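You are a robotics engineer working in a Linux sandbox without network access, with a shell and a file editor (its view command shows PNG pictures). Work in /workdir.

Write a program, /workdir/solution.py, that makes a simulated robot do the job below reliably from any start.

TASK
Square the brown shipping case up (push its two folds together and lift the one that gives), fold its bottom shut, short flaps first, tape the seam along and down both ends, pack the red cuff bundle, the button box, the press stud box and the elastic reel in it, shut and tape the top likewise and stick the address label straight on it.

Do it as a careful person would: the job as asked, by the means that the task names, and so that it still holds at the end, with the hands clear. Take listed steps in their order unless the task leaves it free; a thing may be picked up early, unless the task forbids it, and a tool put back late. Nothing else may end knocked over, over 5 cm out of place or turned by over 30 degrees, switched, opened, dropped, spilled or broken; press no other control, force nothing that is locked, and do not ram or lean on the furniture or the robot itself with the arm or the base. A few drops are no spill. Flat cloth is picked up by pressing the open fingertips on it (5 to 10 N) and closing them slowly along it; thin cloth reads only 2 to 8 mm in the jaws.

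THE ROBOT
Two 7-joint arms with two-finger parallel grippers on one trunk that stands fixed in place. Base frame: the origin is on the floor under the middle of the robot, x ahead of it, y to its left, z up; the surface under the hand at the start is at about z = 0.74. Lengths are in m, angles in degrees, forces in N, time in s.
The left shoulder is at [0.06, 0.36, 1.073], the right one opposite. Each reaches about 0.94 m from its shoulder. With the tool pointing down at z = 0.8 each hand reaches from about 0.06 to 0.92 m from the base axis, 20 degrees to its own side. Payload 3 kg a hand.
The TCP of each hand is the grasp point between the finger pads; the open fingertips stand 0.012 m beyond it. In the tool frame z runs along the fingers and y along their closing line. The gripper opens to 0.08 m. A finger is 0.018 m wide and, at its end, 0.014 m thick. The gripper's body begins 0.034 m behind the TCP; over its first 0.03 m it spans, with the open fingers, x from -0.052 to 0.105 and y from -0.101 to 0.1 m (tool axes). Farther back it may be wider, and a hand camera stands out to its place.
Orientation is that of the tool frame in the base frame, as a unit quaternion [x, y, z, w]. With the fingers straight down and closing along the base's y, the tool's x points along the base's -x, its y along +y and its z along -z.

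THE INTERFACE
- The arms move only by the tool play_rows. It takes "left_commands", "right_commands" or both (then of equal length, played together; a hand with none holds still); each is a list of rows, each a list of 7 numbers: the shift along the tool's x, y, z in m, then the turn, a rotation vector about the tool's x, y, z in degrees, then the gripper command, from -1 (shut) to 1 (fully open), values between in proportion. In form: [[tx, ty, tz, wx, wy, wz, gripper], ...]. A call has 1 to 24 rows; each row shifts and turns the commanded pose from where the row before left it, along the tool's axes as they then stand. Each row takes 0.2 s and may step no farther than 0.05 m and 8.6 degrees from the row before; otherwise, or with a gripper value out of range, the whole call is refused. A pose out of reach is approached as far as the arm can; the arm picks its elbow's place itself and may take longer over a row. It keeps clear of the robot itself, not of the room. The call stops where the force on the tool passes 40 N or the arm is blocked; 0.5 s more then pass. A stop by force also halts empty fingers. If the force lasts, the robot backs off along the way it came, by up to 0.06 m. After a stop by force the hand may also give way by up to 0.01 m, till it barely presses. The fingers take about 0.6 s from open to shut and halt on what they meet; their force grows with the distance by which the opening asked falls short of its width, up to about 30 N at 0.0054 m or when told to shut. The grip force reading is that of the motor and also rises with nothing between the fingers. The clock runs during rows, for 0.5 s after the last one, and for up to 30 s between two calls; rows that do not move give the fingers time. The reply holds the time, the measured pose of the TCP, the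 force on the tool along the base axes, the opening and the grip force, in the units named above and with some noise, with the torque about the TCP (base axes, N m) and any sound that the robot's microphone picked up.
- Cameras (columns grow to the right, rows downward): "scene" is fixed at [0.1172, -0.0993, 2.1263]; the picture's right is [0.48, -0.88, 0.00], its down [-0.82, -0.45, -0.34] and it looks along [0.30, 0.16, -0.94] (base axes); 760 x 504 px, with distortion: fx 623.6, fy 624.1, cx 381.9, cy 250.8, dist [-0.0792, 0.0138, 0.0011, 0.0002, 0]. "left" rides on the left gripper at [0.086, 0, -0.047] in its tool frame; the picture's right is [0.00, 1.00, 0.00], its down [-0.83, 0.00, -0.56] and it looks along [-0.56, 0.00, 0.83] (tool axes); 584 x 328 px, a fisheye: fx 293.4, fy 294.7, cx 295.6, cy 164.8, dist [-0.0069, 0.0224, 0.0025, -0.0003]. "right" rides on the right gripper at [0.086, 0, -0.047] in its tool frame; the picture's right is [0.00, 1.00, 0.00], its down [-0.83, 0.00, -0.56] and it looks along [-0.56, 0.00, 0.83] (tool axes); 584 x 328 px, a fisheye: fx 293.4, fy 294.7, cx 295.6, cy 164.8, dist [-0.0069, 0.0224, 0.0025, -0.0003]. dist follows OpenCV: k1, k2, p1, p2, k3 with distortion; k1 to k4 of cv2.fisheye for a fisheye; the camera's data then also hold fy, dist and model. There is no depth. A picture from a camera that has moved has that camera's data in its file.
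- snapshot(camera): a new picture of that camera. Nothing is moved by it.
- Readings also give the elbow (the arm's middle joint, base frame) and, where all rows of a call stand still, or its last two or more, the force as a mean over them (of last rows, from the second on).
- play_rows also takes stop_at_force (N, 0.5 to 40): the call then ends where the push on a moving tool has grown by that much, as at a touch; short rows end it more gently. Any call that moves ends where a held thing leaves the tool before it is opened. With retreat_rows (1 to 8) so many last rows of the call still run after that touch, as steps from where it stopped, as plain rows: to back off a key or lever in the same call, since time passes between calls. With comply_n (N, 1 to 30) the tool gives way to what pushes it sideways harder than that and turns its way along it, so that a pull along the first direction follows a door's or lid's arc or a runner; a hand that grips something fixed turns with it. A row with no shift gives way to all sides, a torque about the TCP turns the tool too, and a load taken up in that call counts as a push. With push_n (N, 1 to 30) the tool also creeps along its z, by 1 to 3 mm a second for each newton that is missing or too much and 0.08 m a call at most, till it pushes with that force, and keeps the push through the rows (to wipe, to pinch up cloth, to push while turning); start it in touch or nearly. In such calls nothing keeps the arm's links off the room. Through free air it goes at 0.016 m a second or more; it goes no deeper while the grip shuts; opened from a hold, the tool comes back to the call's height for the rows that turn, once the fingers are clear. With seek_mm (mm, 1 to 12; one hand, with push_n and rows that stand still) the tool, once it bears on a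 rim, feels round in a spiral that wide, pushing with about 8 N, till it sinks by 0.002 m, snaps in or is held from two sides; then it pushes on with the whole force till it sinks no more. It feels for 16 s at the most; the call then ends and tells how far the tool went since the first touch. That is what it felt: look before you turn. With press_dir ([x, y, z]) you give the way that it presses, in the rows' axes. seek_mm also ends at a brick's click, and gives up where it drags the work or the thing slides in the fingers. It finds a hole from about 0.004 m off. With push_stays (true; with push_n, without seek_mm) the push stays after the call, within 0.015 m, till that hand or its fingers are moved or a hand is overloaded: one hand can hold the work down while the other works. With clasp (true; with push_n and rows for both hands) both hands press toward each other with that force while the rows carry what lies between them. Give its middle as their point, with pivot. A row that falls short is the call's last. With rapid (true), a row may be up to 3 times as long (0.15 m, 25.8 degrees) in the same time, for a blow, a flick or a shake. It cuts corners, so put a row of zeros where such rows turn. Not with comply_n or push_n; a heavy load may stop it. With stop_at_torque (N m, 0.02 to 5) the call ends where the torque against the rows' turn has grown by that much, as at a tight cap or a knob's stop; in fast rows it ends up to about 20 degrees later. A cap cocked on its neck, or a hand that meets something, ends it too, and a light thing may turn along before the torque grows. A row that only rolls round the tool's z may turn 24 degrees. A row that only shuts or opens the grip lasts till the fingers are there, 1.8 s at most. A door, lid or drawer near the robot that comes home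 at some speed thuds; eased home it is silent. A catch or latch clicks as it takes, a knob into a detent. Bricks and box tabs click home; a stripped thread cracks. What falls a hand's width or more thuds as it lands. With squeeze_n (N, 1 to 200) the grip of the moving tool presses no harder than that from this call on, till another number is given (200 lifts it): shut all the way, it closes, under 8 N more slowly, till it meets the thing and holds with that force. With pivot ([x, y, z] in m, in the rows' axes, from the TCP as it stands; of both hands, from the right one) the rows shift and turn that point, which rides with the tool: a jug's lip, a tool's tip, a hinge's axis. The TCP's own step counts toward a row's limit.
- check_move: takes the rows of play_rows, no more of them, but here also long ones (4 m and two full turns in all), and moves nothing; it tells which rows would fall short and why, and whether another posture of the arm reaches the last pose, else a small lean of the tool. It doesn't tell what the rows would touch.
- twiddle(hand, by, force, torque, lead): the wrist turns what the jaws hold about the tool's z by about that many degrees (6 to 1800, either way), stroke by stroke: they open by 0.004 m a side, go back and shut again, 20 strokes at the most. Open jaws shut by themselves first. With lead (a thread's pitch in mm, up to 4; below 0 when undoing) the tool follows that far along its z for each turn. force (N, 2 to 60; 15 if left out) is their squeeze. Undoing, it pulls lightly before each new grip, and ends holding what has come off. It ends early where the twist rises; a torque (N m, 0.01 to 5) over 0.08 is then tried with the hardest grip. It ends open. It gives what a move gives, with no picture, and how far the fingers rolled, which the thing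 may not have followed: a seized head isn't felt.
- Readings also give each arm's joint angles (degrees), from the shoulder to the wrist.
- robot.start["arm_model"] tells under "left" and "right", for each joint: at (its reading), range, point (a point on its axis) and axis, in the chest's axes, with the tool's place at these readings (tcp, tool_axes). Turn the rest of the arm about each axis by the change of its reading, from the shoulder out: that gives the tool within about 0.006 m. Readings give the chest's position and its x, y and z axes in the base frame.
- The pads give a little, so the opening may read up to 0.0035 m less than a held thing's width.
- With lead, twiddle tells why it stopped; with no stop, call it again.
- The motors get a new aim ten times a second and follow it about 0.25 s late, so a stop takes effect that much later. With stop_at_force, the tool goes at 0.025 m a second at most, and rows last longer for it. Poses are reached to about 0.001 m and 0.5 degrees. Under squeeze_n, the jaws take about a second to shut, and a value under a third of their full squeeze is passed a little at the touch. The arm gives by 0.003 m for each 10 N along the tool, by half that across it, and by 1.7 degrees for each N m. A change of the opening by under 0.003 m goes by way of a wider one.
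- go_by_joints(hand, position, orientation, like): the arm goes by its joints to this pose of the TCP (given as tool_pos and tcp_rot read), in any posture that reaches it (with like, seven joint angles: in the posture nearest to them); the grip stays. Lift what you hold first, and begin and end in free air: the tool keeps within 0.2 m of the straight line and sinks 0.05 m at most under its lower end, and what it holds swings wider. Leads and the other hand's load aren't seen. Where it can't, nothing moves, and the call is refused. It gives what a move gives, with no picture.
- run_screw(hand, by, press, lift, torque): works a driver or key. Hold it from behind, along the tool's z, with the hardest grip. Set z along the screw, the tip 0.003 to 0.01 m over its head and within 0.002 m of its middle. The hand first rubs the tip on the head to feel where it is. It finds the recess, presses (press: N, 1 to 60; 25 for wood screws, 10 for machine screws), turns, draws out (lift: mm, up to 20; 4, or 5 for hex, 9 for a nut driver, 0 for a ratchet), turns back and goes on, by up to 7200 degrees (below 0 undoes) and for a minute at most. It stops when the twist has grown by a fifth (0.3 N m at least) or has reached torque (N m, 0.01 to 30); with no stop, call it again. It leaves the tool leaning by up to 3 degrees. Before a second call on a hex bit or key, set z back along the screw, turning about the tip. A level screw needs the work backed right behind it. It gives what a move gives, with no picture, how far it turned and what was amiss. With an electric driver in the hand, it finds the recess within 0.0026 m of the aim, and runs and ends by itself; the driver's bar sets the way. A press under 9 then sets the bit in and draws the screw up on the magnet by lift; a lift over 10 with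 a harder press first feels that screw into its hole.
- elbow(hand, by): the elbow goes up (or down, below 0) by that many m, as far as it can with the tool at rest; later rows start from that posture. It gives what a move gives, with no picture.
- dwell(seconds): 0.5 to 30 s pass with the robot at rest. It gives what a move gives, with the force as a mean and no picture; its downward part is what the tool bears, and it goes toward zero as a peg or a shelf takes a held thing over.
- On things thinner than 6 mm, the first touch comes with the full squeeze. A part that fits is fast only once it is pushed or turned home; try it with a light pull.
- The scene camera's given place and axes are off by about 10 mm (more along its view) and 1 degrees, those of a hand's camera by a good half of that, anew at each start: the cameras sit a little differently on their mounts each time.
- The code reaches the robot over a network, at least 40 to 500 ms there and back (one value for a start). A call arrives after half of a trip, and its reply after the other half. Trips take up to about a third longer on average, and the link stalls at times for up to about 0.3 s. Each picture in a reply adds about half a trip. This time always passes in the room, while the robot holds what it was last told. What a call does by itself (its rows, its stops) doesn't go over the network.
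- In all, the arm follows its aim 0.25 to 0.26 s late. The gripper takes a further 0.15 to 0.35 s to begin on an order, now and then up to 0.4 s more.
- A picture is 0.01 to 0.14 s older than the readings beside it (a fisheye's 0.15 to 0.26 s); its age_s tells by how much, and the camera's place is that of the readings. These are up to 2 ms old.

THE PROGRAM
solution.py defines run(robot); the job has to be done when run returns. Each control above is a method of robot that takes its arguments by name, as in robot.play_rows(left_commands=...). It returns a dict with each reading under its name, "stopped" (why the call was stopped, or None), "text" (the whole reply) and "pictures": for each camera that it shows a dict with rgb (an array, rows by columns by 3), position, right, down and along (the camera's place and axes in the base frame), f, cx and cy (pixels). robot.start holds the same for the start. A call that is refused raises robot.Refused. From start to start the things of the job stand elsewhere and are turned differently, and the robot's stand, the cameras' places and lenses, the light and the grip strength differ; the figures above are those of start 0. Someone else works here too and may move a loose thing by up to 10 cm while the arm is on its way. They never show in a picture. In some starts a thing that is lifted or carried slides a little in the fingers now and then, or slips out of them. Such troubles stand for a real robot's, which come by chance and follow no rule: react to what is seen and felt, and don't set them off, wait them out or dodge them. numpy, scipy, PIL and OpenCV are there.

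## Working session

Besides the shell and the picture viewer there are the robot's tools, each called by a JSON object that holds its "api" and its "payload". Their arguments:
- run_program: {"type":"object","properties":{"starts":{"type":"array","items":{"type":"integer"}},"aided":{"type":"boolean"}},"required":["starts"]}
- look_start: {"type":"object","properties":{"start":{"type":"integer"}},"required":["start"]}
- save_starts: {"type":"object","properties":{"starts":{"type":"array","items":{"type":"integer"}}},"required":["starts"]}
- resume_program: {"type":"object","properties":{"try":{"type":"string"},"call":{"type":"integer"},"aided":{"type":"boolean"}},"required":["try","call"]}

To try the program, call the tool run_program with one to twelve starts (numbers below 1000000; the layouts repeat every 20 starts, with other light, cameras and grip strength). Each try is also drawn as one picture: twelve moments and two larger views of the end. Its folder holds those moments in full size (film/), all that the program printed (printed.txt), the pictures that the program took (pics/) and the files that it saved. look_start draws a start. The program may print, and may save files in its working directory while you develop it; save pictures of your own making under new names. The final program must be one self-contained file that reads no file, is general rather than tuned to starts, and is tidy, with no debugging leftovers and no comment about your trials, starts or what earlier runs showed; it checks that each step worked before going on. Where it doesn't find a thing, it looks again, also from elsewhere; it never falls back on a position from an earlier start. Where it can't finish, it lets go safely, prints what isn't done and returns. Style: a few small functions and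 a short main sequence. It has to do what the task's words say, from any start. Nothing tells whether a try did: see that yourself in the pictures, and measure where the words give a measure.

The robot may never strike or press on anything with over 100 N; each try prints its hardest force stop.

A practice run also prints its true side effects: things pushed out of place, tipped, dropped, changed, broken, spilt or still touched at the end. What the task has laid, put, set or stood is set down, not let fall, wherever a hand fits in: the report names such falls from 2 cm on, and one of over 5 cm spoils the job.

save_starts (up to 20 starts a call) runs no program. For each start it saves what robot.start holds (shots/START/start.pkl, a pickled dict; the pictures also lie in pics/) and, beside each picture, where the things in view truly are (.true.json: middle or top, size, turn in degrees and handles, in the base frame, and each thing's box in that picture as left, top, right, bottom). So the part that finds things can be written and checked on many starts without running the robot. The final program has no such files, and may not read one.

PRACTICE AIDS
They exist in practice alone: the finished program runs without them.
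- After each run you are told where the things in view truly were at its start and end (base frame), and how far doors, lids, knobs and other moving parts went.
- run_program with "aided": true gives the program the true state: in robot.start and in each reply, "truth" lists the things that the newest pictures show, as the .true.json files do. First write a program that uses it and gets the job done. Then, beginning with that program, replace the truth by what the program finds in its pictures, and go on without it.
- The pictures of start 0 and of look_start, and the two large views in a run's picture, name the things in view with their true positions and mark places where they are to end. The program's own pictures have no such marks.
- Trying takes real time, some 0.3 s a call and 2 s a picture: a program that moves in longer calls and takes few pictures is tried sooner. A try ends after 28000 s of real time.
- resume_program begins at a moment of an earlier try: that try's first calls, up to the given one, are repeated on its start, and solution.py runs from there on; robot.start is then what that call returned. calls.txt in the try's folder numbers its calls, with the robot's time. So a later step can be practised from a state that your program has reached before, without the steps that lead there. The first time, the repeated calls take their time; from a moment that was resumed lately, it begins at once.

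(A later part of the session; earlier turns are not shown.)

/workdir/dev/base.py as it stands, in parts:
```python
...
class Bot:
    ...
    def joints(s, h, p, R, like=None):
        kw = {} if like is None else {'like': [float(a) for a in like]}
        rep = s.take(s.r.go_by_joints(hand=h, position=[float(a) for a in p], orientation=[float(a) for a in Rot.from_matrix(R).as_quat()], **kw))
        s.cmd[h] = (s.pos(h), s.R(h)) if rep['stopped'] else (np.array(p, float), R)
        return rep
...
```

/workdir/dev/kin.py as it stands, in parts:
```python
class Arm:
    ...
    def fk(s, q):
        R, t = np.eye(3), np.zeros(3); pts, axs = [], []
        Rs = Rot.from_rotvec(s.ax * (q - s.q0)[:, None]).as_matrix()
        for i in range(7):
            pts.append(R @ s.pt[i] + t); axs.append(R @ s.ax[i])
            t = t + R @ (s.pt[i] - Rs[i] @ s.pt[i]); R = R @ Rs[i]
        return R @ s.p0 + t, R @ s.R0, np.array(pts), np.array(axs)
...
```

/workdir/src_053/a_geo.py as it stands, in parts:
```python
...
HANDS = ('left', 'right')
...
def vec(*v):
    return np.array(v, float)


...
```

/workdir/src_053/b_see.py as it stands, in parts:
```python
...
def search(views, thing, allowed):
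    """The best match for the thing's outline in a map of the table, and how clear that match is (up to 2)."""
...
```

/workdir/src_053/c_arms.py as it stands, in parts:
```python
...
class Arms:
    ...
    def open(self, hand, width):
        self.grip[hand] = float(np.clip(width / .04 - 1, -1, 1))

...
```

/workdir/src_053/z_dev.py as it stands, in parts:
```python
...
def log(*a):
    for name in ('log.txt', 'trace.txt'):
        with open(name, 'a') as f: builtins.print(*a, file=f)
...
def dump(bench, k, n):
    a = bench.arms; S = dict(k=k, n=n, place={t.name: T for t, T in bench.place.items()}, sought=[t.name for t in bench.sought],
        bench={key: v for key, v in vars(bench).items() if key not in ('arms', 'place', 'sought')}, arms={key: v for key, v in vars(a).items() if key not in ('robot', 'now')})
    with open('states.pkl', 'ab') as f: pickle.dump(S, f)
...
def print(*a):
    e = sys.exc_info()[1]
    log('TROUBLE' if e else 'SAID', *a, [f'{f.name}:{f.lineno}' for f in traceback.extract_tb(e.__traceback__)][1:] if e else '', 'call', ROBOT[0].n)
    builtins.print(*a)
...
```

```bash
cd /workdir && cat > t_ref.py <<'E'
import sys,re,glob,pickle
src=''.join(open(f).read() for f in sorted(glob.glob('/workdir/src/*.py')) if 'z_dev' not in f); exec(src)
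np.set_printoptions(precision=2,suppress=True,linewidth=200)
exec(open('dev/kin.py').read(),G:=dict(np=np,Rot=Rotation,unit=lambda a:np.array(a)/np.linalg.norm(a)))
S=pickle.load(open('shots/0/start.pkl','rb')); A={h:G['Arm'](S['arm_model'][h],vec(0,0,1.073)) for h in HANDS}
def load(d):
    L=[]; f=open(d+'/joints.pkl','rb')
    while True:
        try: L.append(pickle.load(f))
        except EOFError: return L
def seg(a,b,c,d):
    t=np.linspace(0,1,8)[:,None]; P=a+t*(b-a); Q=c+t*(d-c); return np.linalg.norm(P[:,None]-Q,axis=2).min()
def chain(h,q):
    p,R,pts,_=A[h].fk(np.radians(q)); return p,R,[pts[1],pts[3],pts[5],p-.2*R[:,2],p-.05*R[:,2]]
def stats(h,q0,q1,qo):
    o=[x for x in HANDS if x!=h][0]; _,_,C=chain(o,qo); p0=chain(h,q0)[0]; p1=chain(h,q1)[0]; dev=sink=0; near=9; body=9
    for t in np.linspace(0,1,15):
        p,R,D=chain(h,q0+t*(q1-q0)); u=np.clip((p-p0)@(p1-p0)/((p1-p0)@(p1-p0)+1e-9),0,1)
        dev=max(dev,np.linalg.norm(p-p0-u*(p1-p0))); sink=max(sink,min(p0[2],p1[2])-p[2])
        near=min(near,min(seg(D[i],D[i+1],C[j],C[j+1]) for i in range(4) for j in range(4)))
    return dev,sink,near
rows=[]
for d in sorted(glob.glob('runs/053_start*')+glob.glob('runs/050_start*')):
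    try: L=load(d)
    except FileNotFoundError: continue
    for (n0,_,_,r0),(n,name,kw,r) in zip(L,L[1:]):
        if name=='go_by_joints':
            h=kw['hand']; o=[x for x in HANDS if x!=h][0]; q0,q1=(np.array(x[h+'_joint angles']) for x in (r0,r))
            rows.append(('ok',d[5:],n,h,q0,q1,np.array(kw['like']),np.array(r0[o+'_joint angles']),r['t']-r0['t']))
    for l in open(d+'/log.txt'):
        m=re.search(r'REFUSED (\d+) go_by.*moved (\w+) \[.*?\] \[(.*?)\]',l)
        if m:
            n=int(m[1]); h=m[2]; o=[x for x in HANDS if x!=h][0]; r0=[x for x in L if x[0]<n][-1][3]; like=vec(*map(float,m[3].split()))
            rows.append(('NO',d[5:],n,h,np.array(r0[h+'_joint angles']),like,like,np.array(r0[o+'_joint angles']),0))
out=[(r,stats(r[3],r[4],r[5],r[7])) for r in rows]
pickle.dump(out,open('/tmp/ref.pkl','wb'))
print(len(out))
for r,s in out:
    if r[0]=='NO': print(r[:4],np.round(r[4]),np.round(r[5]),np.array(s))
ok=np.array([s for r,s in out if r[0]=='ok']); print(np.percentile(ok,[0,1,10,50,90,99,100],axis=0))
print('far from like',[(r[1],r[2],np.round(r[5]-r[6])) for r,s in out if r[0]=='ok' and abs(r[5]-r[6]).max()>25][:10])
E
python t_ref.py
```

```text
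1956
('NO', '050_start71', 214, 'left') [-22.  39.  60.  88.   5.  55. -72.] [ -3. -21.  -5. 130.  -2.  70.  -6.] [0.07 0.05 0.55]
('NO', '053_start81', 358, 'left') [-77. -62.  64. 132.  77.  86.  95.] [   9.    9.   31.  111.   -6.   36. -180.] [0.1  0.   0.38]
('NO', '053_start85', 335, 'left') [ -6. -34.   0. 146.  24.  78.  62.] [ 49.  26.  -3.  76. -15. 109.  19.] [0.05 0.   0.13]
('NO', '053_start85', 337, 'left') [ -2. -21.  -5. 130.  -2.  70.  -6.] [ 49.  26.  -3.  76. -15. 109.  19.] [0.06 0.   0.13]
('NO', '053_start87', 582, 'right') [-15.   7.  16. 117. -18.  22. -68.] [ -23.  -22.   39.  136. -120.   -9.   42.] [0.09 0.   0.56]
('NO', '053_start87', 584, 'right') [ -3. -21.  -4. 130.  -2.  70.  -6.] [ -23.  -22.   39.  136. -120.   -9.   42.] [0.15 0.   0.56]
('NO', '053_start87', 596, 'right') [ -3. -21.  -4. 130.  -2.  70.  -6.] [ -23.  -22.   39.  136. -120.   -9.   42.] [0.15 0.   0.56]
('NO', '053_start87', 598, 'right') [ -3. -21.  -4. 130.  -2.  70.  -6.] [ -23.  -22.   39.  136. -120.   -9.   42.] [0.15 0.   0.56]
('NO', '053_start87', 610, 'right') [ -3. -21.  -4. 130.  -2.  70.  -6.] [ -22.  -22.   39.  137. -120.   -9.   42.] [0.15 0.   0.55]
('NO', '053_start87', 612, 'right') [ -3. -21.  -4. 130.  -2.  70.  -6.] [ -22.  -22.   39.  137. -120.   -9.   42.] [0.15 0.   0.55]
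('NO', '053_start97', 328, 'left') [-18. -26.  -3. 138.  18.  85.  46.] [ 44.  25.  -6.  78. -19. 104.   8.] [0.06 0.   0.15]
('NO', '053_start97', 330, 'left') [ -3. -20.  -4. 130.  -2.  71.  -6.] [ 44.  25.  -6.  78. -19. 104.   8.] [0.05 0.   0.15]
('NO', '053_start98', 475, 'left') [ -64.   20.   79.  114.  -25.   39. -175.] [ 84.  20. -48.  97.  42.  65.  97.] [0.12 0.12 0.17]
('NO', '053_start98', 477, 'left') [ -3. -20.  -4. 130.  -2.  71.  -6.] [ 84.  20. -48.  97.  42.  65.  97.] [0.08 0.01 0.17]
[[0.   0.   0.17]
 [0.   0.   0.17]
 [0.   0.   0.2 ]
 [0.02 0.   0.29]
 [0.05 0.01 0.58]
 [0.17 0.15 0.72]
 [0.52 0.46 0.72]]
far from like [('050_start72', 287, array([-40.,   0.,  40.,   0.,   1.,  -0.,  -0.])), ('050_start72', 394, array([ 38.,  -1., -39.,   0.,   1.,   0.,  -1.])), ('050_start72', 627, array([-29.,   0.,  29.,   0.,   1.,   0.,  -1.])), ('053_start80', 134, array([-32.,   0.,  32.,  -0.,  -0.,   0.,   0.])), ('053_start80', 391, array([ 38.,  -0., -38.,   0.,   1.,  -0.,  -1.])), ('053_start90', 136, array([ 34.,  -0., -34.,   0.,   1.,  -0.,  -0.])), ('053_start90', 292, array([ 30.,  -1., -30.,  -0.,   1.,   0.,  -1.])), ('053_start92', 379, array([-66.,   0.,  66.,   0.,   1.,  -0.,  -1.])), ('053_start97', 122, array([-43.,  -0.,  43.,   0.,  -1.,  -0.,   0.]))]
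```

```bash
cd /workdir && cat > t_q6.py <<'E'
exec(open('t_ref.py').read().split('rows=[]')[0])
import collections
P=[]
for d in sorted(glob.glob('runs/05*_start*')):
    try: L=load(d)
    except FileNotFoundError: continue
    for n,name,kw,r in L:
        for h in HANDS:
            q=np.array(r[h+'_joint angles']); P.append((*q,h=='left'))
        if 'reach' in r['text']:
            h=[h for h in HANDS if h+'_commands' in kw]
            print(d[5:],n,[ (x,np.round(r[x+'_joint angles']).astype(int)) for x in h],[l[:170] for l in r['text'].split('\n') if 'reach' in l])
P=np.array(P); pickle.dump(P,open('/tmp/P.pkl','wb'))
for lo in range(-210,120,30):
    s=P[(P[:,6]>=lo)&(P[:,6]<lo+30)]
    print(lo,len(s),*[np.round(t[np.argmin(t[:,5])]) if len(t) else None for t in (s[s[:,7]==1],s[s[:,7]==0])])
E
python t_q6.py; ./jo 053_start87 right 575 602
```

```text
050_start60 114 [('left', array([ 29,   4,   5, 128,   0,  49, -10])), ('right', array([  30,   21,   -3,  102,    1,   57, -109]))] ['left hand out of reach, approached as far as the arm can: row 17 (row 17: the arm would meet the other arm; short by 0.006 m and 0.0 degrees)']
050_start60 116 [('left', array([ 29,  -1,   5, 122,   0,  59, -11])), ('right', array([  30,   17,   -3,   96,    1,   67, -109]))] ['left hand out of reach, approached as far as the arm can: row 1 (row 1: the arm would meet the other arm; short by 0.017 m and 0.0 degrees)']
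050_start60 117 [('left', array([ 29,  -2,   5, 121,   0,  61, -11])), ('right', array([  29,   16,   -3,   94,    1,   70, -109]))] ['left hand out of reach, approached as far as the arm can: row 1 (row 1: the arm would meet the other arm; short by 0.012 m and 0.0 degrees)']
050_start62 257 [('right', array([  29,   57,    2,   27,   -2,   96, -150]))] ['right hand out of reach, approached as far as the arm can: row 3 (row 3: the arm is stretched; short by 0.042 m and 0.0 degrees)']
050_start62 509 [('right', array([  31,   63,   -1,   27,    1,   90, -150]))] ['right hand out of reach, approached as far as the arm can: row 4 (row 4: the arm is stretched; short by 0.005 m and 0.0 degrees)']
050_start64 505 [('left', array([-106,   -9,  146,  135,    9,   37,    2])), ('right', array([  -4,   32,   34,  105,  -22,   50, -108]))] ['left hand out of reach, approached as far as the arm can: row 15 (row 15: the arm would meet the other arm; short by 0.004 m and 0.0 degrees)']
050_start65 455 [('left', array([-150,  -22,  164,  130,  -88,  -33,   49]))] ['left hand out of reach, approached as far as the arm can: row 1 (row 1: joint 3, 6 at its end (1 is at the shoulder); short by 0.045 m and 1.0 degrees)']
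050_start65 456 [('left', array([-148,  -14,  163,  123, -110,  -33,   75]))] ['left hand out of reach, approached as far as the arm can: row 2 (row 2: joint 3, 6 at its end (1 is at the shoulder); short by 0.009 m and 0.0 degrees)']
050_start65 459 [('left', array([-146,  -13,  162,  122, -114,  -34,   79])), ('right', array([ -2,  30,  25, 100,  72,  82,  47]))] ['left hand out of reach, approached as far as the arm can: row 1 (row 1: joint 3, 6 at its end (1 is at the shoulder); short by 0.029 m and 0.0 degrees)']
050_start65 460 [('left', array([-146,  -13,  161,  122, -114,  -34,   80])), ('right', array([ -2,  29,  25, 100,  72,  83,  48]))] ['left hand out of reach, approached as far as the arm can: row 1 (row 1: joint 3, 6 at its end (1 is at the shoulder); short by 0.035 m and 0.0 degrees)']
050_start65 461 [('left', array([-145,  -11,  160,  122, -116,  -33,   82])), ('right', array([ -2,  28,  25, 100,  72,  83,  49]))] ['left hand out of reach, approached as far as the arm can: row 1 (row 1: joint 3, 6 at its end (1 is at the shoulder); short by 0.025 m and 0.0 degrees)']
050_start67 113 [('left', array([  26,   63,    8,   28,    8,   94, -108])), ('right', array([ 15, -22,  -6, 157,  11,  32, -41]))] ['left hand out of reach, approached as far as the arm can: row 8 (row 8: the arm is stretched; short by 0.012 m and 0.0 degrees)']
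050_start67 114 [('left', array([  26,   63,    8,   29,    8,   94, -108])), ('right', array([ 15, -24,  -6, 157,  10,  34, -40]))] ['left hand out of reach, approached as far as the arm can: row 1 (row 1: the arm is stretched; short by 0.007 m and 0.0 degrees)']
050_start67 115 [('left', array([  24,   61,   13,   30,    4,   93, -108])), ('right', array([ 14, -27,  -6, 156,   9,  38, -40]))] ['left hand out of reach, approached as far as the arm can: row 2 (row 2: the arm is stretched; short by 0.011 m and 0.0 degrees)']
050_start69 114 [('left', array([ 36,   1,   0, 131,   0,  48,   6])), ('right', array([  -4,   34,   40,   91,  -24,   64, -109]))] ['left hand out of reach, approached as far as the arm can: row 15 (row 15: the arm would meet the other arm; short by 0.005 m and 0.0 degrees)']
050_start69 247 [('right', array([  31,   55,    7,   30,   -6,   96, -146]))] ['right hand out of reach, approached as far as the arm can: row 3 (row 3: the arm is stretched; short by 0.031 m and 0.0 degrees)']
050_start69 500 [('right', array([  32,   60,    2,   29,   -2,   92, -147]))] ['right hand out of reach, approached as far as the arm can: row 4 (row 4: the arm is stretched; short by 0.026 m and 0.0 degrees)']
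050_start71 224 [('right', array([  19,   57,    2,   27,   -2,   96, -153]))] ['right hand out of reach, approached as far as the arm can: row 3 (row 3: the arm is stretched; short by 0.029 m and 0.0 degrees)']
050_start71 479 [('right', array([  22,   59,    1,   32,   -1,   89, -157]))] ['right hand out of reach, approached as far as the arm can: row 4 (row 4: the arm is stretched; short by 0.041 m and 0.0 degrees)']
050_start72 364 [('right', array([  34,   57,    2,   26,   -1,   97, -146]))] ['right hand out of reach, approached as far as the arm can: row 3 (row 3: the arm is stretched; short by 0.019 m and 0.0 degrees)']
050_start72 613 [('right', array([  34,   60,    3,   30,   -2,   90, -145]))] ['right hand out of reach, approached as far as the arm can: row 4 (row 4: the arm is stretched; short by 0.043 m and 0.0 degrees)']
050_start73 213 [('right', array([  32,   58,   -3,   24,    2,   98, -149]))] ['right hand out of reach, approached as far as the arm can: row 3 (row 3: the arm is stretched; short by 0.041 m and 0.0 degrees)']
050_start75 198 [('right', array([  31,   56,   -3,   28,    2,   96, -150]))] ['right hand out of reach, approached as far as the arm can: row 3 (row 3: the arm is stretched; short by 0.026 m and 0.0 degrees)']
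050_start75 475 [('right', array([  35,   62,   -2,   25,    2,   92, -146]))] ['right hand out of reach, approached as far as the arm can: row 4 (row 4: the arm is stretched; short by 0.038 m and 0.0 degrees)']
050_start78 305 [('right', array([  20,   54,   -1,   32,    1,   94, -153]))] ['right hand out of reach, approached as far as the arm can: row 3 (row 3: the arm is stretched; short by 0.034 m and 0.0 degrees)']
053_start80 223 [('right', array([  30,   56,    7,   29,   -6,   95, -147]))] ['right hand out of reach, approached as far as the arm can: row 3 (row 3: the arm is stretched; short by 0.032 m and 0.0 degrees)']
053_start80 475 [('right', array([  32,   61,   -1,   30,    1,   90, -148]))] ['right hand out of reach, approached as far as the arm can: row 4 (row 4: the arm is stretched; short by 0.018 m and 0.0 degrees)']
053_start81 233 [('right', array([  29,   56,    3,   29,   -2,   95, -149]))] ['right hand out of reach, approached as far as the arm can: row 3 (row 3: the arm is stretched; short by 0.033 m and 0.0 degrees)']
053_start82 244 [('right', array([  33,   57,   -3,   26,    2,   96, -149]))] ['right hand out of reach, approached as far as the arm can: row 3 (row 3: the arm is stretched; short by 0.033 m and 0.0 degrees)']
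053_start85 338 [('left', array([ 20,  14,  24,  93, -19, 100,  24]))] ['left hand out of reach, approached as far as the arm can: row 9 (row 9: the arm would meet the other arm; short by 0.024 m and 2.0 degrees)']
053_start85 343 [('left', array([ 20,  20,  25,  93, -20,  96,  28]))] ['left hand out of reach, approached as far as the arm can: row 4 (row 4: the arm would meet the other arm; short by 0.012 m and 0.0 degrees)']
053_start85 344 [('left', array([ 20,  20,  25,  93, -20,  96,  28]))] ['left hand out of reach, approached as far as the arm can: row 1 (row 1: the arm would meet the other arm; short by 0.031 m and 0.0 degrees)']
053_start87 383 [('left', array([ 52,  61,   8,  43, -21, 109, -72]))] ['left hand out of reach, approached as far as the arm can: row 6 (row 6: the arm would meet the other arm; short by 0.003 m and 0.0 degrees)']
053_start87 384 [('left', array([ 52,  61,   8,  43, -21, 109, -72]))] ['left hand out of reach, approached as far as the arm can: row 1 (row 1: the arm would meet the other arm; short by 0.009 m and 0.0 degrees)']
053_start87 385 [('left', array([ 52,  61,   8,  43, -21, 109, -72]))] ['left hand out of reach, approached as far as the arm can: row 1 (row 1: the arm would meet the other arm; short by 0.042 m and 0.0 degrees)']
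053_start87 386 [('left', array([ 52,  61,   8,  43, -21, 109, -72]))] ['left hand out of reach, approached as far as the arm can: row 1 (row 1: the arm would meet the other arm; short by 0.039 m and 0.0 degrees)']
053_start87 587 [('right', array([-62, -23,  92, 160,  -4, -33, -60]))] ['right hand out of reach, approached as far as the arm can: row 2 (row 2: joint 6 at its end (1 is at the shoulder); short by 0.005 m and 0.0 degrees)']
053_start87 601 [('right', array([-62, -24,  91, 160,  -4, -33, -59]))] ['right hand out of reach, approached as far as the arm can: row 2 (row 2: joint 6 at its end (1 is at the shoulder); short by 0.005 m and 0.0 degrees)']
053_start87 615 [('right', array([-61, -19,  93, 160,   5, -33, -68]))] ['right hand out of reach, approached as far as the arm can: row 2 (row 2: joint 6 at its end (1 is at the shoulder); short by 0.006 m and 0.0 degrees)']
053_start92 222 [('right', array([  32,   57,   -2,   27,    1,   96, -148]))] ['right hand out of reach, approached as far as the arm can: row 3 (row 3: the arm is stretched; short by 0.031 m and 0.0 degrees)']
053_start92 462 [('right', array([  34,   62,    1,   27,   -1,   92, -146]))] ['right hand out of reach, approached as far as the arm can: row 4 (row 4: the arm is stretched; short by 0.043 m and 0.0 degrees)']
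053_start92 505 [('right', array([ 32,  11,  15, 118, -57,  26, -12]))] ['right hand out of reach, approached as far as the arm can: row 5 (row 5: the arm would meet the other arm; short by 0.024 m and 0.0 degrees)']
053_start93 250 [('right', array([  31,   57,   -2,   26,    2,   97, -149]))] ['right hand out of reach, approached as far as the arm can: row 3 (row 3: the arm is stretched; short by 0.025 m and 0.0 degrees)']
053_start93 506 [('right', array([  21,   61,    2,   28,   -2,   91, -143]))] ['right hand out of reach, approached as far as the arm can: row 4 (row 4: the arm is stretched; short by 0.045 m and 0.0 degrees)']
053_start97 221 [('right', array([  34,   56,    5,   29,   -4,   95, -150]))] ['right hand out of reach, approached as far as the arm can: row 3 (row 3: the arm is stretched; short by 0.02 m and 0.0 degrees)']
053_start97 331 [('left', array([ 22,  25,  22,  79, -28, 106,  15]))] ['left hand out of reach, approached as far as the arm can: row 9 (row 9: the arm would meet the other arm; short by 0.005 m and 1.0 degrees)']
053_start97 332 [('left', array([ 22,  25,  22,  79, -28, 106,  15]))] ['left hand out of reach, approached as far as the arm can: row 1 (row 1: the arm would meet the other arm; short by 0.003 m and 0.0 degrees)']
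053_start97 333 [('left', array([ 22,  25,  22,  79, -28, 106,  15]))] ['left hand out of reach, approached as far as the arm can: row 1 (row 1: the arm would meet the other arm; short by 0.004 m and 0.0 degrees)']
053_start98 292 [('right', array([  19,   58,    2,   24,   -2,   97, -145]))] ['right hand out of reach, approached as far as the arm can: row 3 (row 3: the arm is stretched; short by 0.028 m and 0.0 degrees)']
053_start98 606 [('right', array([  20,   63,   -1,   27,    0,   91, -157]))] ['right hand out of reach, approached as far as the arm can: row 4 (row 4: the arm is stretched; short by 0.018 m and 0.0 degrees)']
-210 54 [ -29.    1.   38.  120.    1.   34. -182.    1.] [  28.   32.   -8.  114.   94.   11. -193.    0.]
-180 594 [  18.   30.  -24.  150.  -16.  -24. -151.    1.] [ 138.  -34. -110.  141.   32.    2. -179.    0.]
-150 1754 [  37.   40.   -4.  116.  -32.   -2. -144.    1.] [ 151.  -44. -146.  134.    0.  -34. -123.    0.]
-120 2395 [  2.  18.  26. 143.  72.  -1. -92.   1.] [ -9.  42.  15. 126. -31. -31. -93.   0.]
-90 4277 [ 20.  22.  -1. 154.   2.   4. -67.   1.] [-61. -19.  93. 160.   5. -33. -68.   0.]
-60 2297 [ 19.  28.  27. 133.  43. -16. -47.   1.] [-60. -28.  87. 160. -14. -33. -49.   0.]
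-30 5387 [ 31.  19.   8. 148.  11.  -9. -14.   1.] [-24. -27.  41. 153. -51. -14. -26.   0.]
0 1305 [ 53.  17. -18. 153. -20. -12.  23.   1.] [  7.  21. -12. 163. -21. -11.  23.   0.]
30 2257 [-150.  -21.  164.  130.  -88.  -33.   49.    1.] [ 68.  21. -23. 144. -30.  -4.  48.   0.]
60 952 [-146.  -13.  162.  122. -114.  -34.   79.    1.] [-104.  -36.  135.  111. -124.   -7.   66.    0.]
90 130 [ 51.  14. -13. 146. -93.   1. 103.   1.] [  -6.   24.   -9.  149. -100.   -4.   93.    0.]
575 play_ [  9  39 -15 112 -46  -7 -35] [ 0.75 -0.34  0.84] [ 0.32 -0.34  1.27] 
577 play_ [ 11  33 -16 117 -47  -6 -35] [ 0.73 -0.34  0.87] [ 0.3  -0.34  1.3 ] 
578 play_ [-12  12  12 120 -27  14 -60] [ 0.73 -0.34  1.04] [ 0.21 -0.37  1.36] 
581 play_ [-15   7  16 117 -18  22 -68] [ 0.73 -0.34  1.11] [ 0.18 -0.37  1.38] 
583 go_by [ -3 -21  -4 130  -2  70  -6] [ 0.5  -0.42  1.14] [ 0.02 -0.36  1.4 ] [ -3 -21  -5 130  -2  70  -6]
585 play_ [-24 -27  41 153 -51 -14 -26] [ 0.51 -0.12  1.11] [ 0.   -0.28  1.38] 
586 play_ [-60 -29  87 159 -15 -33 -48] [ 0.51 -0.12  1.  ] [ 0.06 -0.19  1.35] 
587 play_ [-62 -23  92 160  -4 -33 -60] [ 0.51 -0.12  1.  ] [ 0.07 -0.21  1.36] 
588 play_ [-13 -25  39 157 -14 -11 -59] [ 0.51 -0.12  1.11] [-0.   -0.29  1.39] 
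589 go_by [ -5 -13  10 127  13  65 -91] [ 0.54 -0.29  1.11] [ 0.07 -0.35  1.4 ] [ -4 -13   8 128  13  65 -91]
595 go_by [ -3 -21  -4 130  -2  70  -6] [ 0.5  -0.42  1.14] [ 0.03 -0.36  1.39] [ -3 -21  -5 130  -2  70  -6]
599 play_ [-23 -26  40 153 -51 -13 -27] [ 0.51 -0.12  1.11] [ 0.   -0.28  1.38] 
600 play_ [-60 -28  87 160 -14 -33 -49] [ 0.51 -0.12  1.  ] [ 0.06 -0.19  1.35] 
601 play_ [-62 -24  91 160  -4 -33 -59] [ 0.51 -0.12  1.  ] [ 0.07 -0.21  1.36] 
602 play_ [-13 -26  39 158 -14 -11 -59] [ 0.51 -0.12  1.11] [-0.01 -0.29  1.38] 
```

```bash
cd /workdir && ls runs/053_start85/film runs/053_start85/pics | head -50; cat pic.py mont.py; for s in 85 97; do echo == $s; grep -v "fit \|edges" runs/053_start$s/log.txt | cut -c1-160 | head -22; done
```

```text
runs/053_start85/film:
00_0s.png
01_34s.png
02_71s.png
03_96s.png
04_142s.png
05_191s.png
06_293s.png
07_364s.png
08_504s.png
09_626s.png
10_822s.png
11_844s.png

runs/053_start85/pics:
000_left.json
000_left.png
000_right.json
000_right.png
000_scene.json
000_scene.png
007_left.json
007_left.png
008_right.json
008_right.png
012_left.json
012_left.png
013_right.json
013_right.png
016_left.json
016_left.png
018_right.json
018_right.png
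025_right.json
025_right.png
032_right.json
032_right.png
040_left.json
040_left.png
041_right.json
041_right.png
061_left.json
061_left.png
062_right.json
062_right.png
097_left.json
097_left.png
098_right.json
098_right.png
114_left.json
import glob,json,numpy as np
from PIL import Image
def pics(d):
    """call number -> file"""
    ns=[int(l.split()[0]) for l in open(d+'/trace.txt') if l.split()[1:2]==['snap']]
    fs=sorted((f for f in glob.glob(d+'/pics/*.png') if not f.split('/')[-1].startswith('000')),key=lambda f:int(f.split('/')[-1].split('_')[0]))
    return dict(zip(ns,fs))
def load(f):
    J=json.load(open(f[:-3]+'json')); J['rgb']=np.array(Image.open(f).convert('RGB')); return J
if __name__=='__main__':
    import sys; P=pics('runs/'+sys.argv[1]); print(*[P[int(n)] for n in sys.argv[2:]])
import sys
from PIL import Image
def mont(files,out,cols=2,scale=1.0,crop=None):
    ims=[Image.open(f).convert('RGB') for f in files]
    if crop: ims=[i.crop(crop) for i in ims]
    ims=[i.resize((int(i.width*scale),int(i.height*scale)),Image.LANCZOS) for i in ims]
    w=max(i.width for i in ims);h=max(i.height for i in ims)
    W=Image.new('RGB',(w*cols,h*((len(ims)+cols-1)//cols)))
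    for k,i in enumerate(ims): W.paste(i,((k%cols)*w,(k//cols)*h))
    W.save(out)
if __name__=='__main__':
    mont(sys.argv[4:],sys.argv[1],int(sys.argv[2]),float(sys.argv[3]))
== 85
#0 open the case and stand it up (call 0, t 0)
  best of 819: [  0.4401  -0.0415 -94.5   ] -3 cpu 1
  best of 27: [  0.4401  -0.0515 -94.5   ] -2 cpu 0
  best of 27: [  0.4401  -0.0565 -94.5   ] -2 cpu 0
  best of 27: [  0.4401  -0.0565 -94.5   ] -2 cpu 0
  best of 735: [  0.4435  -0.0551 -94.5   ] 1 cpu 1
  best of 27: [  0.4435  -0.0551 -94.5   ] 1 cpu 0
  best of 27: [  0.4435  -0.0551 -94.5   ] 1 cpu 0
  best of 27: [  0.4435  -0.0551 -94.5   ] 1 cpu 0
  best of 735: [  0.5435  -0.0551 -90.    ] 5 cpu 1
  best of 27: [  0.5435  -0.0551 -97.5   ] 7 cpu 0
  best of 252: [   0.51    -0.094 -105.   ] 3 cpu 1
  best of 27: [  0.53   -0.094 -97.5  ] 3 cpu 0
  best of 27: [  0.54   -0.084 -97.5  ] 4 cpu 1
  best of 27: [  0.54   -0.074 -93.75 ] 4 cpu 0
#1 square the case (call 58, t 126)
  case [  0.545   -0.0802 -91.25  ] skew 99 flaps 2 -4 moved 8 err [0.6844 3.0156] -1.3 |  babof=-7.8 rw=98.4
#2 fold the bottom shut (call 76, t 167)
  best of 732: [  0.51   -0.054 -15.   ] 10 cpu 5
  best of 16: ('right', 180, 180, 0) 13 cpu 0
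  case [  0.528  -0.059 -15.25 ] skew 85 flaps 0 -2 moved 19 err [1.3157 0.8769] -0.2 |  babof=-7.8 baw=94.4 ftf=2.7
  case [  0.525   -0.0675 -15.75  ] skew 87 flaps 2 -55 moved 9 err [2.0606 0.0617] -0.8 |  babof=-56.4 fbof=-57.9 lw=86.4
== 97
#0 open the case and stand it up (call 0, t 0)
  best of 882: [  0.3961   0.0346 -87.5   ] -3 cpu 1
  best of 27: [  0.3961   0.0346 -87.5   ] -3 cpu 0
  best of 27: [  0.3961   0.0296 -87.5   ] -3 cpu 0
  best of 27: [  0.3961   0.0296 -87.5   ] -3 cpu 0
  best of 798: [  0.4013   0.029  -87.5   ] 1 cpu 0
  best of 27: [  0.4013   0.029  -87.5   ] 1 cpu 0
  best of 27: [  0.4013   0.029  -87.5   ] 1 cpu 0
  best of 27: [  0.4013   0.029  -87.5   ] 1 cpu 0
  best of 798: [  0.5212   0.029  -87.5   ] 7 cpu 0
  best of 252: [  0.52     0.0223 -88.    ] 9 cpu 0
#1 square the case (call 58, t 115)
  case [  0.5213   0.016  -85.875 ] skew 98 flaps 2 -4 moved 6 err [-0.3369  2.2801] -0.9 |  babof=-7.7 rw=97.7
#2 fold the bottom shut (call 76, t 154)
  best of 732: [  0.498   -0.0613 -15.    ] 10 cpu 5
  best of 16: ('right', 180, 180, 0) 14 cpu 0
  case [  0.5147  -0.0661 -15.375 ] skew 83 flaps 0 -3 moved 17 err [0.7397 0.1386] -0.4 |  babof=-7.8 baw=95.3 ftf=2.6
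  case [  0.5121  -0.0738 -16.    ] skew 88 flaps 2 -52 moved 8 err [0.5491 0.3525] 0.0 |  babof=-55.6 fbof=-57.1 lw=86.4
  case [  0.5111  -0.0753 -15.125 ] skew 88 flaps 86 -55 moved 2 err [-0.15   -0.8822] -0.1 |  babof=-55.5 fbof=-57 lbof=84.7 rbof=86.9 baw=91.2 ftf=2.3
#3 tape the bottom (call 120, t 302)
  best of 492: [   0.578     0.0587 -180.    ] -14 cpu 1
  best of 27: [   0.578     0.0787 -172.5   ] 2 cpu 0
```

View /workdir/runs/053_start97/film.png

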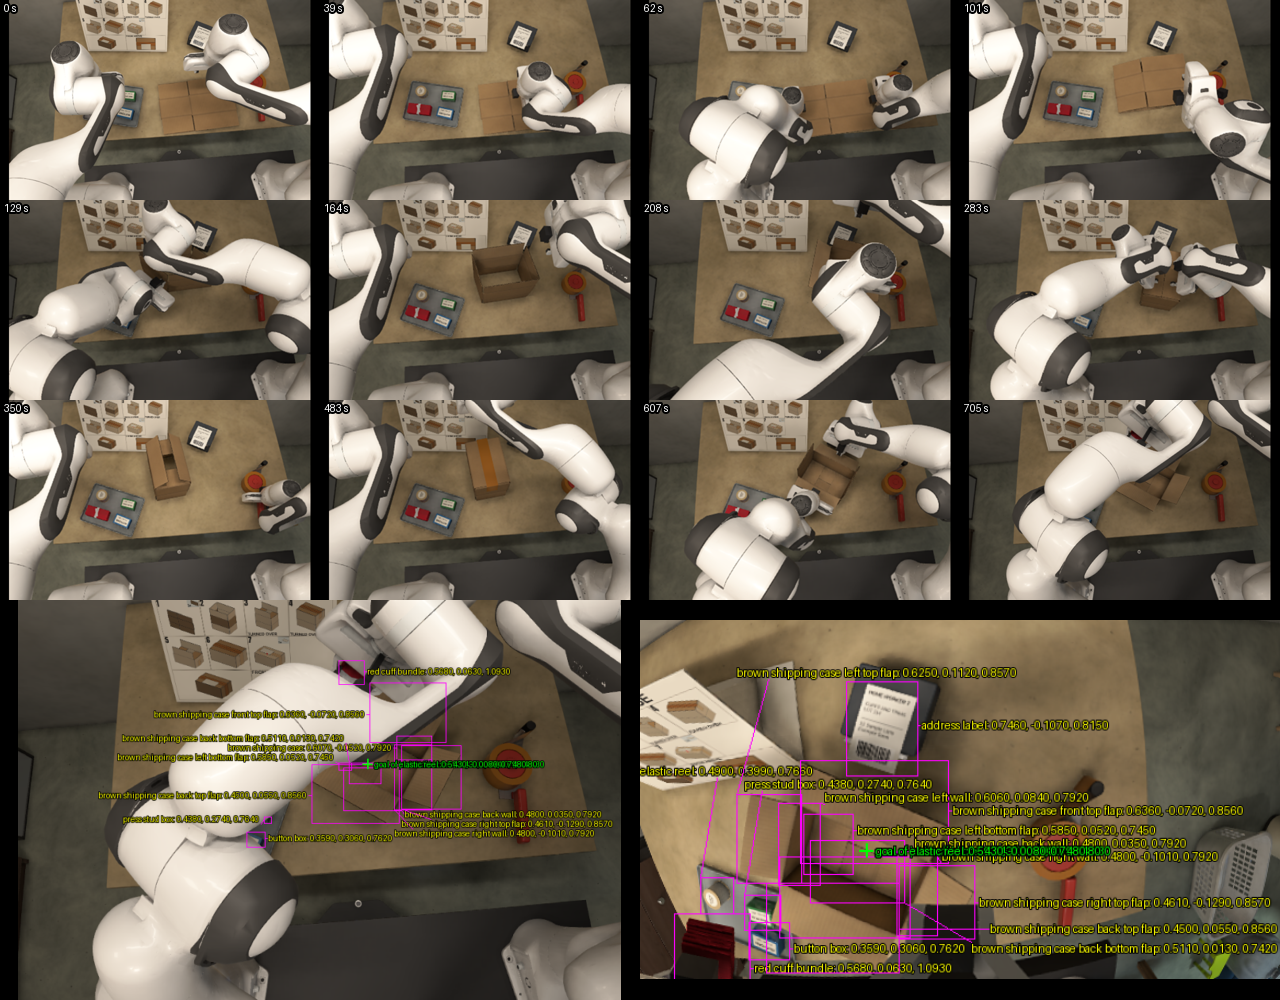

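```bash
cd /workdir && ./show 053_start97 17 50 190; python - <<'E'
import pickle,numpy as np,json
L=pickle.load(open('layouts.pkl','rb'))
for k in (5,17,7,11): 
    F,e=L[k]; print(k,e,{n:np.round([T[0,3],T[1,3],np.degrees(np.arctan2(T[1,0],T[0,0]))],3).tolist() for n,T in F.items() if n in('tray','shipping case','tape gun','address label')})
E
python mont.py /tmp/m.png 2 .8 runs/053_start97/film/0[123]*.png runs/053_start85/film/02*.png
```

```text
17 36s by_joints:525 r [ .419 -.06 1.11 ] F[-1. .4 1.1] T.01 g.0798 m44
18 38s slide_clear:1111 r [ .419 -.06 .881] F[ . .1 -.8] T.05 g.0798 m30
19 39s confirm:946 r [ .42 -.06 .881] F[-.1 -.2 -.9] T.04 g.0798 m30
20 snap right ['confirm:946'] baw=178
21 40s slide_clear:1113 r [ .419 -.064 .781] F[-1.2 -.7 .7] T.01 g.0798 m32
22 42s slide_clear:1114 r [ .418 -.064 .765] F[-.5 1.1 1. ] T.06 g.0798 m32 touch@1
23 44s slide_clear:1115 r [ .402 -.046 .765] F[ 2.9 -2.8 7.9] T.08 g.0797 m32
24 46s slide_clear:1117 r [ .399 -.047 .962] F[ .6 .2 -.7] T.03 g.0798 m31
25 47s slide_clear:1118 r [ .399 -.047 .962] F[-.3 -.4 -.9] T.03 g.0798 m31
26 snap right ['slide_clear:1118'] baw=178
27 50s rise:518 r [ .401 -.046 1.108] F[. .2 . ] T.04 g.0002 m43
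28 52s by_joints:525 r [ .414 -.254 1.11 ] F[ .4 .4 -.3] T.04 g.0002 m29
29 54s by_joints:525 l [.395 .162 1.11 ] F[-.2 . -.4] T.04 g.08 m32
30 56s open_case:1136 l [.398 .161 .895] F[ .3 -.3 -.2] T.03 g.0002 m17 r [ .413 -.253 .895] F[.3 .3 .3] T.03 g.0002 m12
31 57s confirm:946 l [.398 .161 .896] F[ .4 -.1 -.1] T.02 g.0002 m17 r [ .413 -.253 .895] F[ .9 .2 -.5] T.02 g.0002 m12
32 snap left ['confirm:946'] case [.4, .031, .742] -87.0 0; lw=2
33 snap right ['confirm:946'] case [.4, .031, .742] -87.0 0; lw=2
34 59s open_case:1138 l [.394 .164 .785] F[ . -.2 -.4] T.05 g.0002 m18 r [ .414 -.251 .787] F[ .5 -.4 -.5] T.07 g.0002 m14
35 61s open_case:1139 l [.394 .165 .756] F[-.6 -.4 .6] T.03 g.0002 m19 r [ .414 -.251 .757] F[ .1 -.8 .9] T.01 g.0002 m16
36 62s open_case:1140 l [.395 .153 .754] F[.1 . .6] T.01 g.0002 m20
37 64s open_case:1141 r [ .413 -.233 .757] F[-.3 -.5 .1] T.01 g.0002 m17 touch@9
38 66s work:1145 l [.394 .153 .755] F[-.1 29.3 5. ] T.29 g.0002 m20 r [ .413 -.233 .757] F[ .7 -31.1 3.6] T.25 g.0002 m17
39 69s work:1145 l [.394 .154 .754] F[-.6 12.6 .2] T.13 g.0002 m20 r [ .412 -.223 .808] F[ .6 -12.2 2.4] T.10 g.0002 m15
40 71s work:1145 l [.394 .155 .755] F[ .1 4.9 -1.7] T.06 g.0002 m20 r [ .412 -.196 .853] F[-.8 -5.1 1.7] T.09 g.0002 m16
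41 76s work:1145 l [.514 .152 .755] F[ .8 3.6 -1. ] T.07 g.0002 m40 r [ .531 -.198 .853] F[-.9 -4.6 1.4] T.05 g.0002 m36
42 77s work:1145 l [.515 .153 .756] F[1. 5.4 .2] T.27 g.0002 m39 r [ .531 -.181 .87 ] F[-.4 -6. -.2] T.08 g.0002 m37
43 84s wait:493 l [.515 .153 .756] F[-.4 6. .3] T.30 g.0002 m39 r [ .531 -.181 .87 ] F[ .1 -5.7 .7] T.04 g.0002 m37
44 88s work:1145 l [.515 .163 .755] F[ .2 1.3 -.1] T.05 g.0002 m39 r [ .533 -.241 .796] F[-.2 -.1 .9] T.01 g.0002 m35
45 90s open_case:1157 l [.514 .172 .926] F[ .5 .1 -1. ] T.03 g.0002 m36 r [ .532 -.257 .964] F[ .4 -.1 . ] T.06 g.0002 m36
46 90s look_at_folds:1123 l [.514 .172 .926] F[-.1 .6 .3] T.05 g.0002 m36 r [ .532 -.257 .964] F[ .7 -.7 .5] T.04 g.0002 m36
47 snap left ['look_at_folds:1123'] case [.52, .032, .742] -87.0 0; lw=21
48 snap right ['look_at_folds:1123'] case [.52, .032, .742] -87.0 0; lw=21
49 94s rise:518 l [.516 .17 1.11 ] F[-1. . -.1] T.01 g.0002 m49
50 97s by_joints:525 l [.5 .42 1.141] F[-.2 -.5 . ] T.01 g.0002 m44
5 0.326 {'shipping case': [0.46, -0.063, -94.375], 'tape gun': [0.537, -0.404, -6.0], 'address label': [0.745, -0.197, -0.5], 'tray': [0.451, 0.252, -6.25]}
17 0.278 {'shipping case': [0.414, 0.016, -87.5], 'tape gun': [0.461, -0.353, -6.625], 'address label': [0.746, -0.107, -28.875], 'tray': [0.452, 0.353, -13.0]}
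7 0.378 {'shipping case': [0.504, -0.18, -77.75], 'tape gun': [0.607, -0.556, 12.0], 'address label': [0.787, -0.349, -7.25], 'tray': [0.553, 0.104, 77.0]}
11 0.374 {'shipping case': [0.565, -0.064, -103.75], 'tape gun': [0.572, -0.458, 8.625], 'address label': [0.807, -0.303, 4.625], 'tray': [0.575, 0.256, -38.5]}
```

View /tmp/m.png

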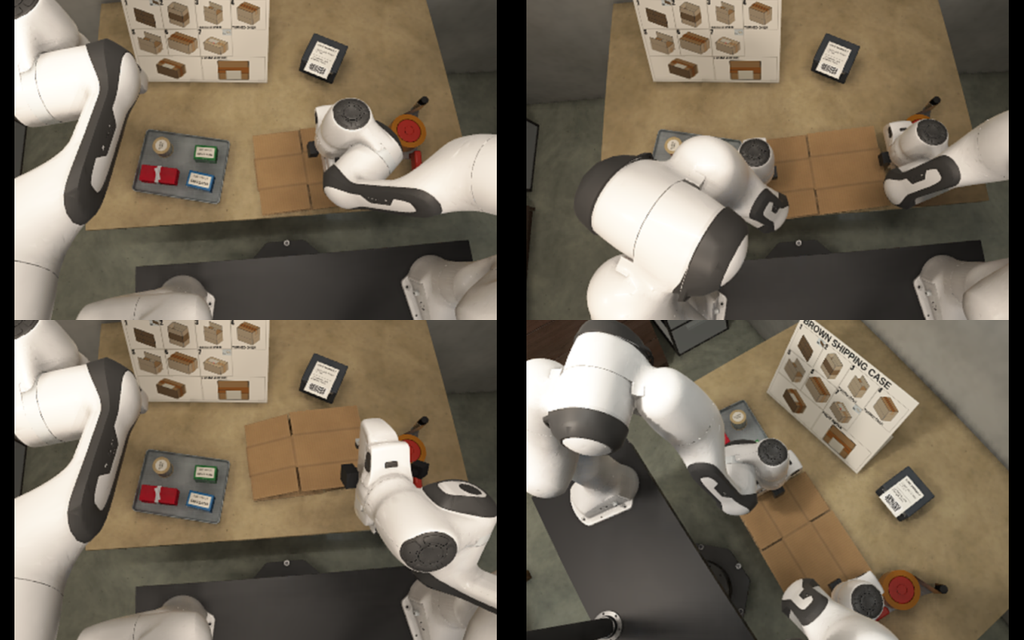

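```bash
cd /workdir && ./show 053_start97 57 76 170; ./jo 053_start97 left 57 72; ./show 053_start85 59 68 170;  python mont.py /tmp/m.png 2 .8 runs/053_start97/film/0[45]*.png runs/053_start85/film/0[45]*.png
```

```text
57 114s stand_case:1183 r [ .598 -.006 .984] F[ .9 . -.6] T.04 g.0031 m65 touch@3
58 115s stand_case:1184 r [ .597 -.006 .984] F[.5 .2 4.1] T.06 g.0031 m65
59 118s by_joints:525 l [.583 .261 1.11 ] F[-.2 1.2 .3] T.04 g.0002 m48
60 121s square_case:1211 l [.584 .208 .899] F[-.6 .1 -.4] T.02 g.0002 m44
61 127s square_case:1213 l [.464 .148 .9 ] F[1.6 1.9 .1] T.07 g.0002 m24 r [.594 .072 .982] F[-1.7 -1.3 -1.2] T.42 g.0033 m52
62 129s square_case:1213 l [.49 .112 .899] F[-1.9 2.9 -.1] T.08 g.0002 m10 r [.595 .118 .982] F[ .7 -4. .5] T.34 g.0033 m43
63 135s wait:493 l [.489 .112 .899] F[-1.2 3.3 1.5] T.06 g.0002 m10 r [.594 .118 .982] F[ .5 -2.6 -.1] T.34 g.0033 m43
64 137s square_case:1215 l [.465 .152 .9 ] F[-.1 1.1 .5] T.03 g.0002 m25 r [.595 .064 .983] F[-.1 -.7 1.8] T.17 g.0033 m54
65 138s square_case:1216 l [.462 .182 .899] F[-.1 -.1 .1] T.02 g.0002 m24
66 140s square_case:1217 l [.462 .212 1.048] F[ .4 -.3 -.1] T.05 g.0002 m23
67 142s square_case:1218 r [.595 .065 .994] F[.8 .1 .1] T.11 g.0033 m54
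68 144s square_case:1219 r [.595 .065 .98 ] F[ . -1. .3] T.13 g.0033 m54 touch@6
69 146s jaws:489 r [.595 .065 .979] F[ . .2 -.3] T.05 g.03 m54
70 147s unpinch:1062 r [.595 .063 1.059] F[.5 .2 . ] T.05 g.03 m49
71 148s rise:518 l [.463 .211 1.11 ] F[-.4 .7 -.1] T.03 g.0002 m26 r [.592 .063 1.109] F[ .5 -.1 -.4] T.08 g.03 m44
72 150s by_joints:525 r [ .52 -.113 1.134] F[-.2 .4 -.3] T.02 g.03 m53
73 153s by_joints:525 l [.52 .157 1.133] F[-.5 -.7 . ] T.04 g.0002 m50
74 154s find_case:962 l [.52 .157 1.133] F[ .5 -.6 -.1] T.01 g.0002 m50 r [ .52 -.113 1.134] F[ .2 .4 -.9] T.05 g.03 m53
75 snap left ['find_case:962'] case [.444, -.001, .866] -85.0 90; babof=-7.7 rw=97.7
76 snap right ['find_case:962'] case [.444, -.001, .866] -85.0 90; babof=-7.7 rw=97.7
57 play_ [ -5 -20  -3 130  -1  70  -7] [0.5  0.42 1.14] [0.02 0.36 1.4 ] 
59 go_by [ -50   -4   43  126   66   76 -120] [0.58 0.26 1.11] [0.13 0.35 1.39] [ -54   -5   47  126   67   76 -121]
60 play_ [ -41   26   45  130   67   46 -138] [0.58 0.21 0.9 ] [0.24 0.44 1.33] 
61 play_ [ -42    8   56  150   96   47 -152] [0.46 0.15 0.9 ] [0.17 0.37 1.38] 
62 play_ [ -32   10   58  146  154   31 -176] [0.49 0.11 0.9 ] [0.18 0.36 1.38] 
64 play_ [ -46   10   58  149   89   47 -150] [0.46 0.15 0.9 ] [0.18 0.38 1.37] 
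65 play_ [ -48    8   56  150   86   51 -150] [0.46 0.18 0.9 ] [0.17 0.38 1.38] 
66 play_ [ -48  -27   45  151   82   82 -130] [0.46 0.21 1.05] [0.04 0.26 1.38] 
71 play_ [ -46  -34   39  148   80   88 -122] [0.46 0.21 1.11] [0.01 0.23 1.37] 
59 130s by_joints:525 l [.642 .154 1.11 ] F[-.4 -.3 .1] T.04 g.0 m62
60 133s square_case:1211 l [.64 .101 .9 ] F[.1 .3 .1] T.03 g.0 m61
61 138s square_case:1213 l [.504 .069 .901] F[4. 3.5 2.3] T.07 g.0 m38 r [ .617 -.048 .984] F[-2. -2.2 2.4] T.64 g.0077 m66
62 142s square_case:1213 l [.519 .019 .899] F[-3. 7.4 1.3] T.17 g.0 m14 r [.624 .012 .983] F[ 2.8 -5.8 1.2] T.56 g.0032 m56
63 147s wait:493 l [.519 .018 .899] F[-2. 6.3 2.3] T.06 g.0 m14 r [.624 .012 .983] F[ 1.4 -5.8 .5] T.51 g.0032 m56
64 150s square_case:1215 l [.499 .061 .9 ] F[.3 .4 .1] T.03 g.0 m37 r [ .62 -.038 .983] F[.5 .1 2.6] T.11 g.0032 m64
65 151s square_case:1216 l [.501 .092 .899] F[.5 1. .3] T.04 g.0 m36
66 153s square_case:1217 l [.503 .122 1.047] F[ .8 .4 -.3] T.05 g.0 m33
67 155s square_case:1218 r [ .62 -.04 .995] F[-1. . 1.6] T.08 g.0032 m64
68 157s square_case:1219 r [ .62 -.039 .982] F[.1 .4 1.5] T.14 g.003 m64 touch@6
```

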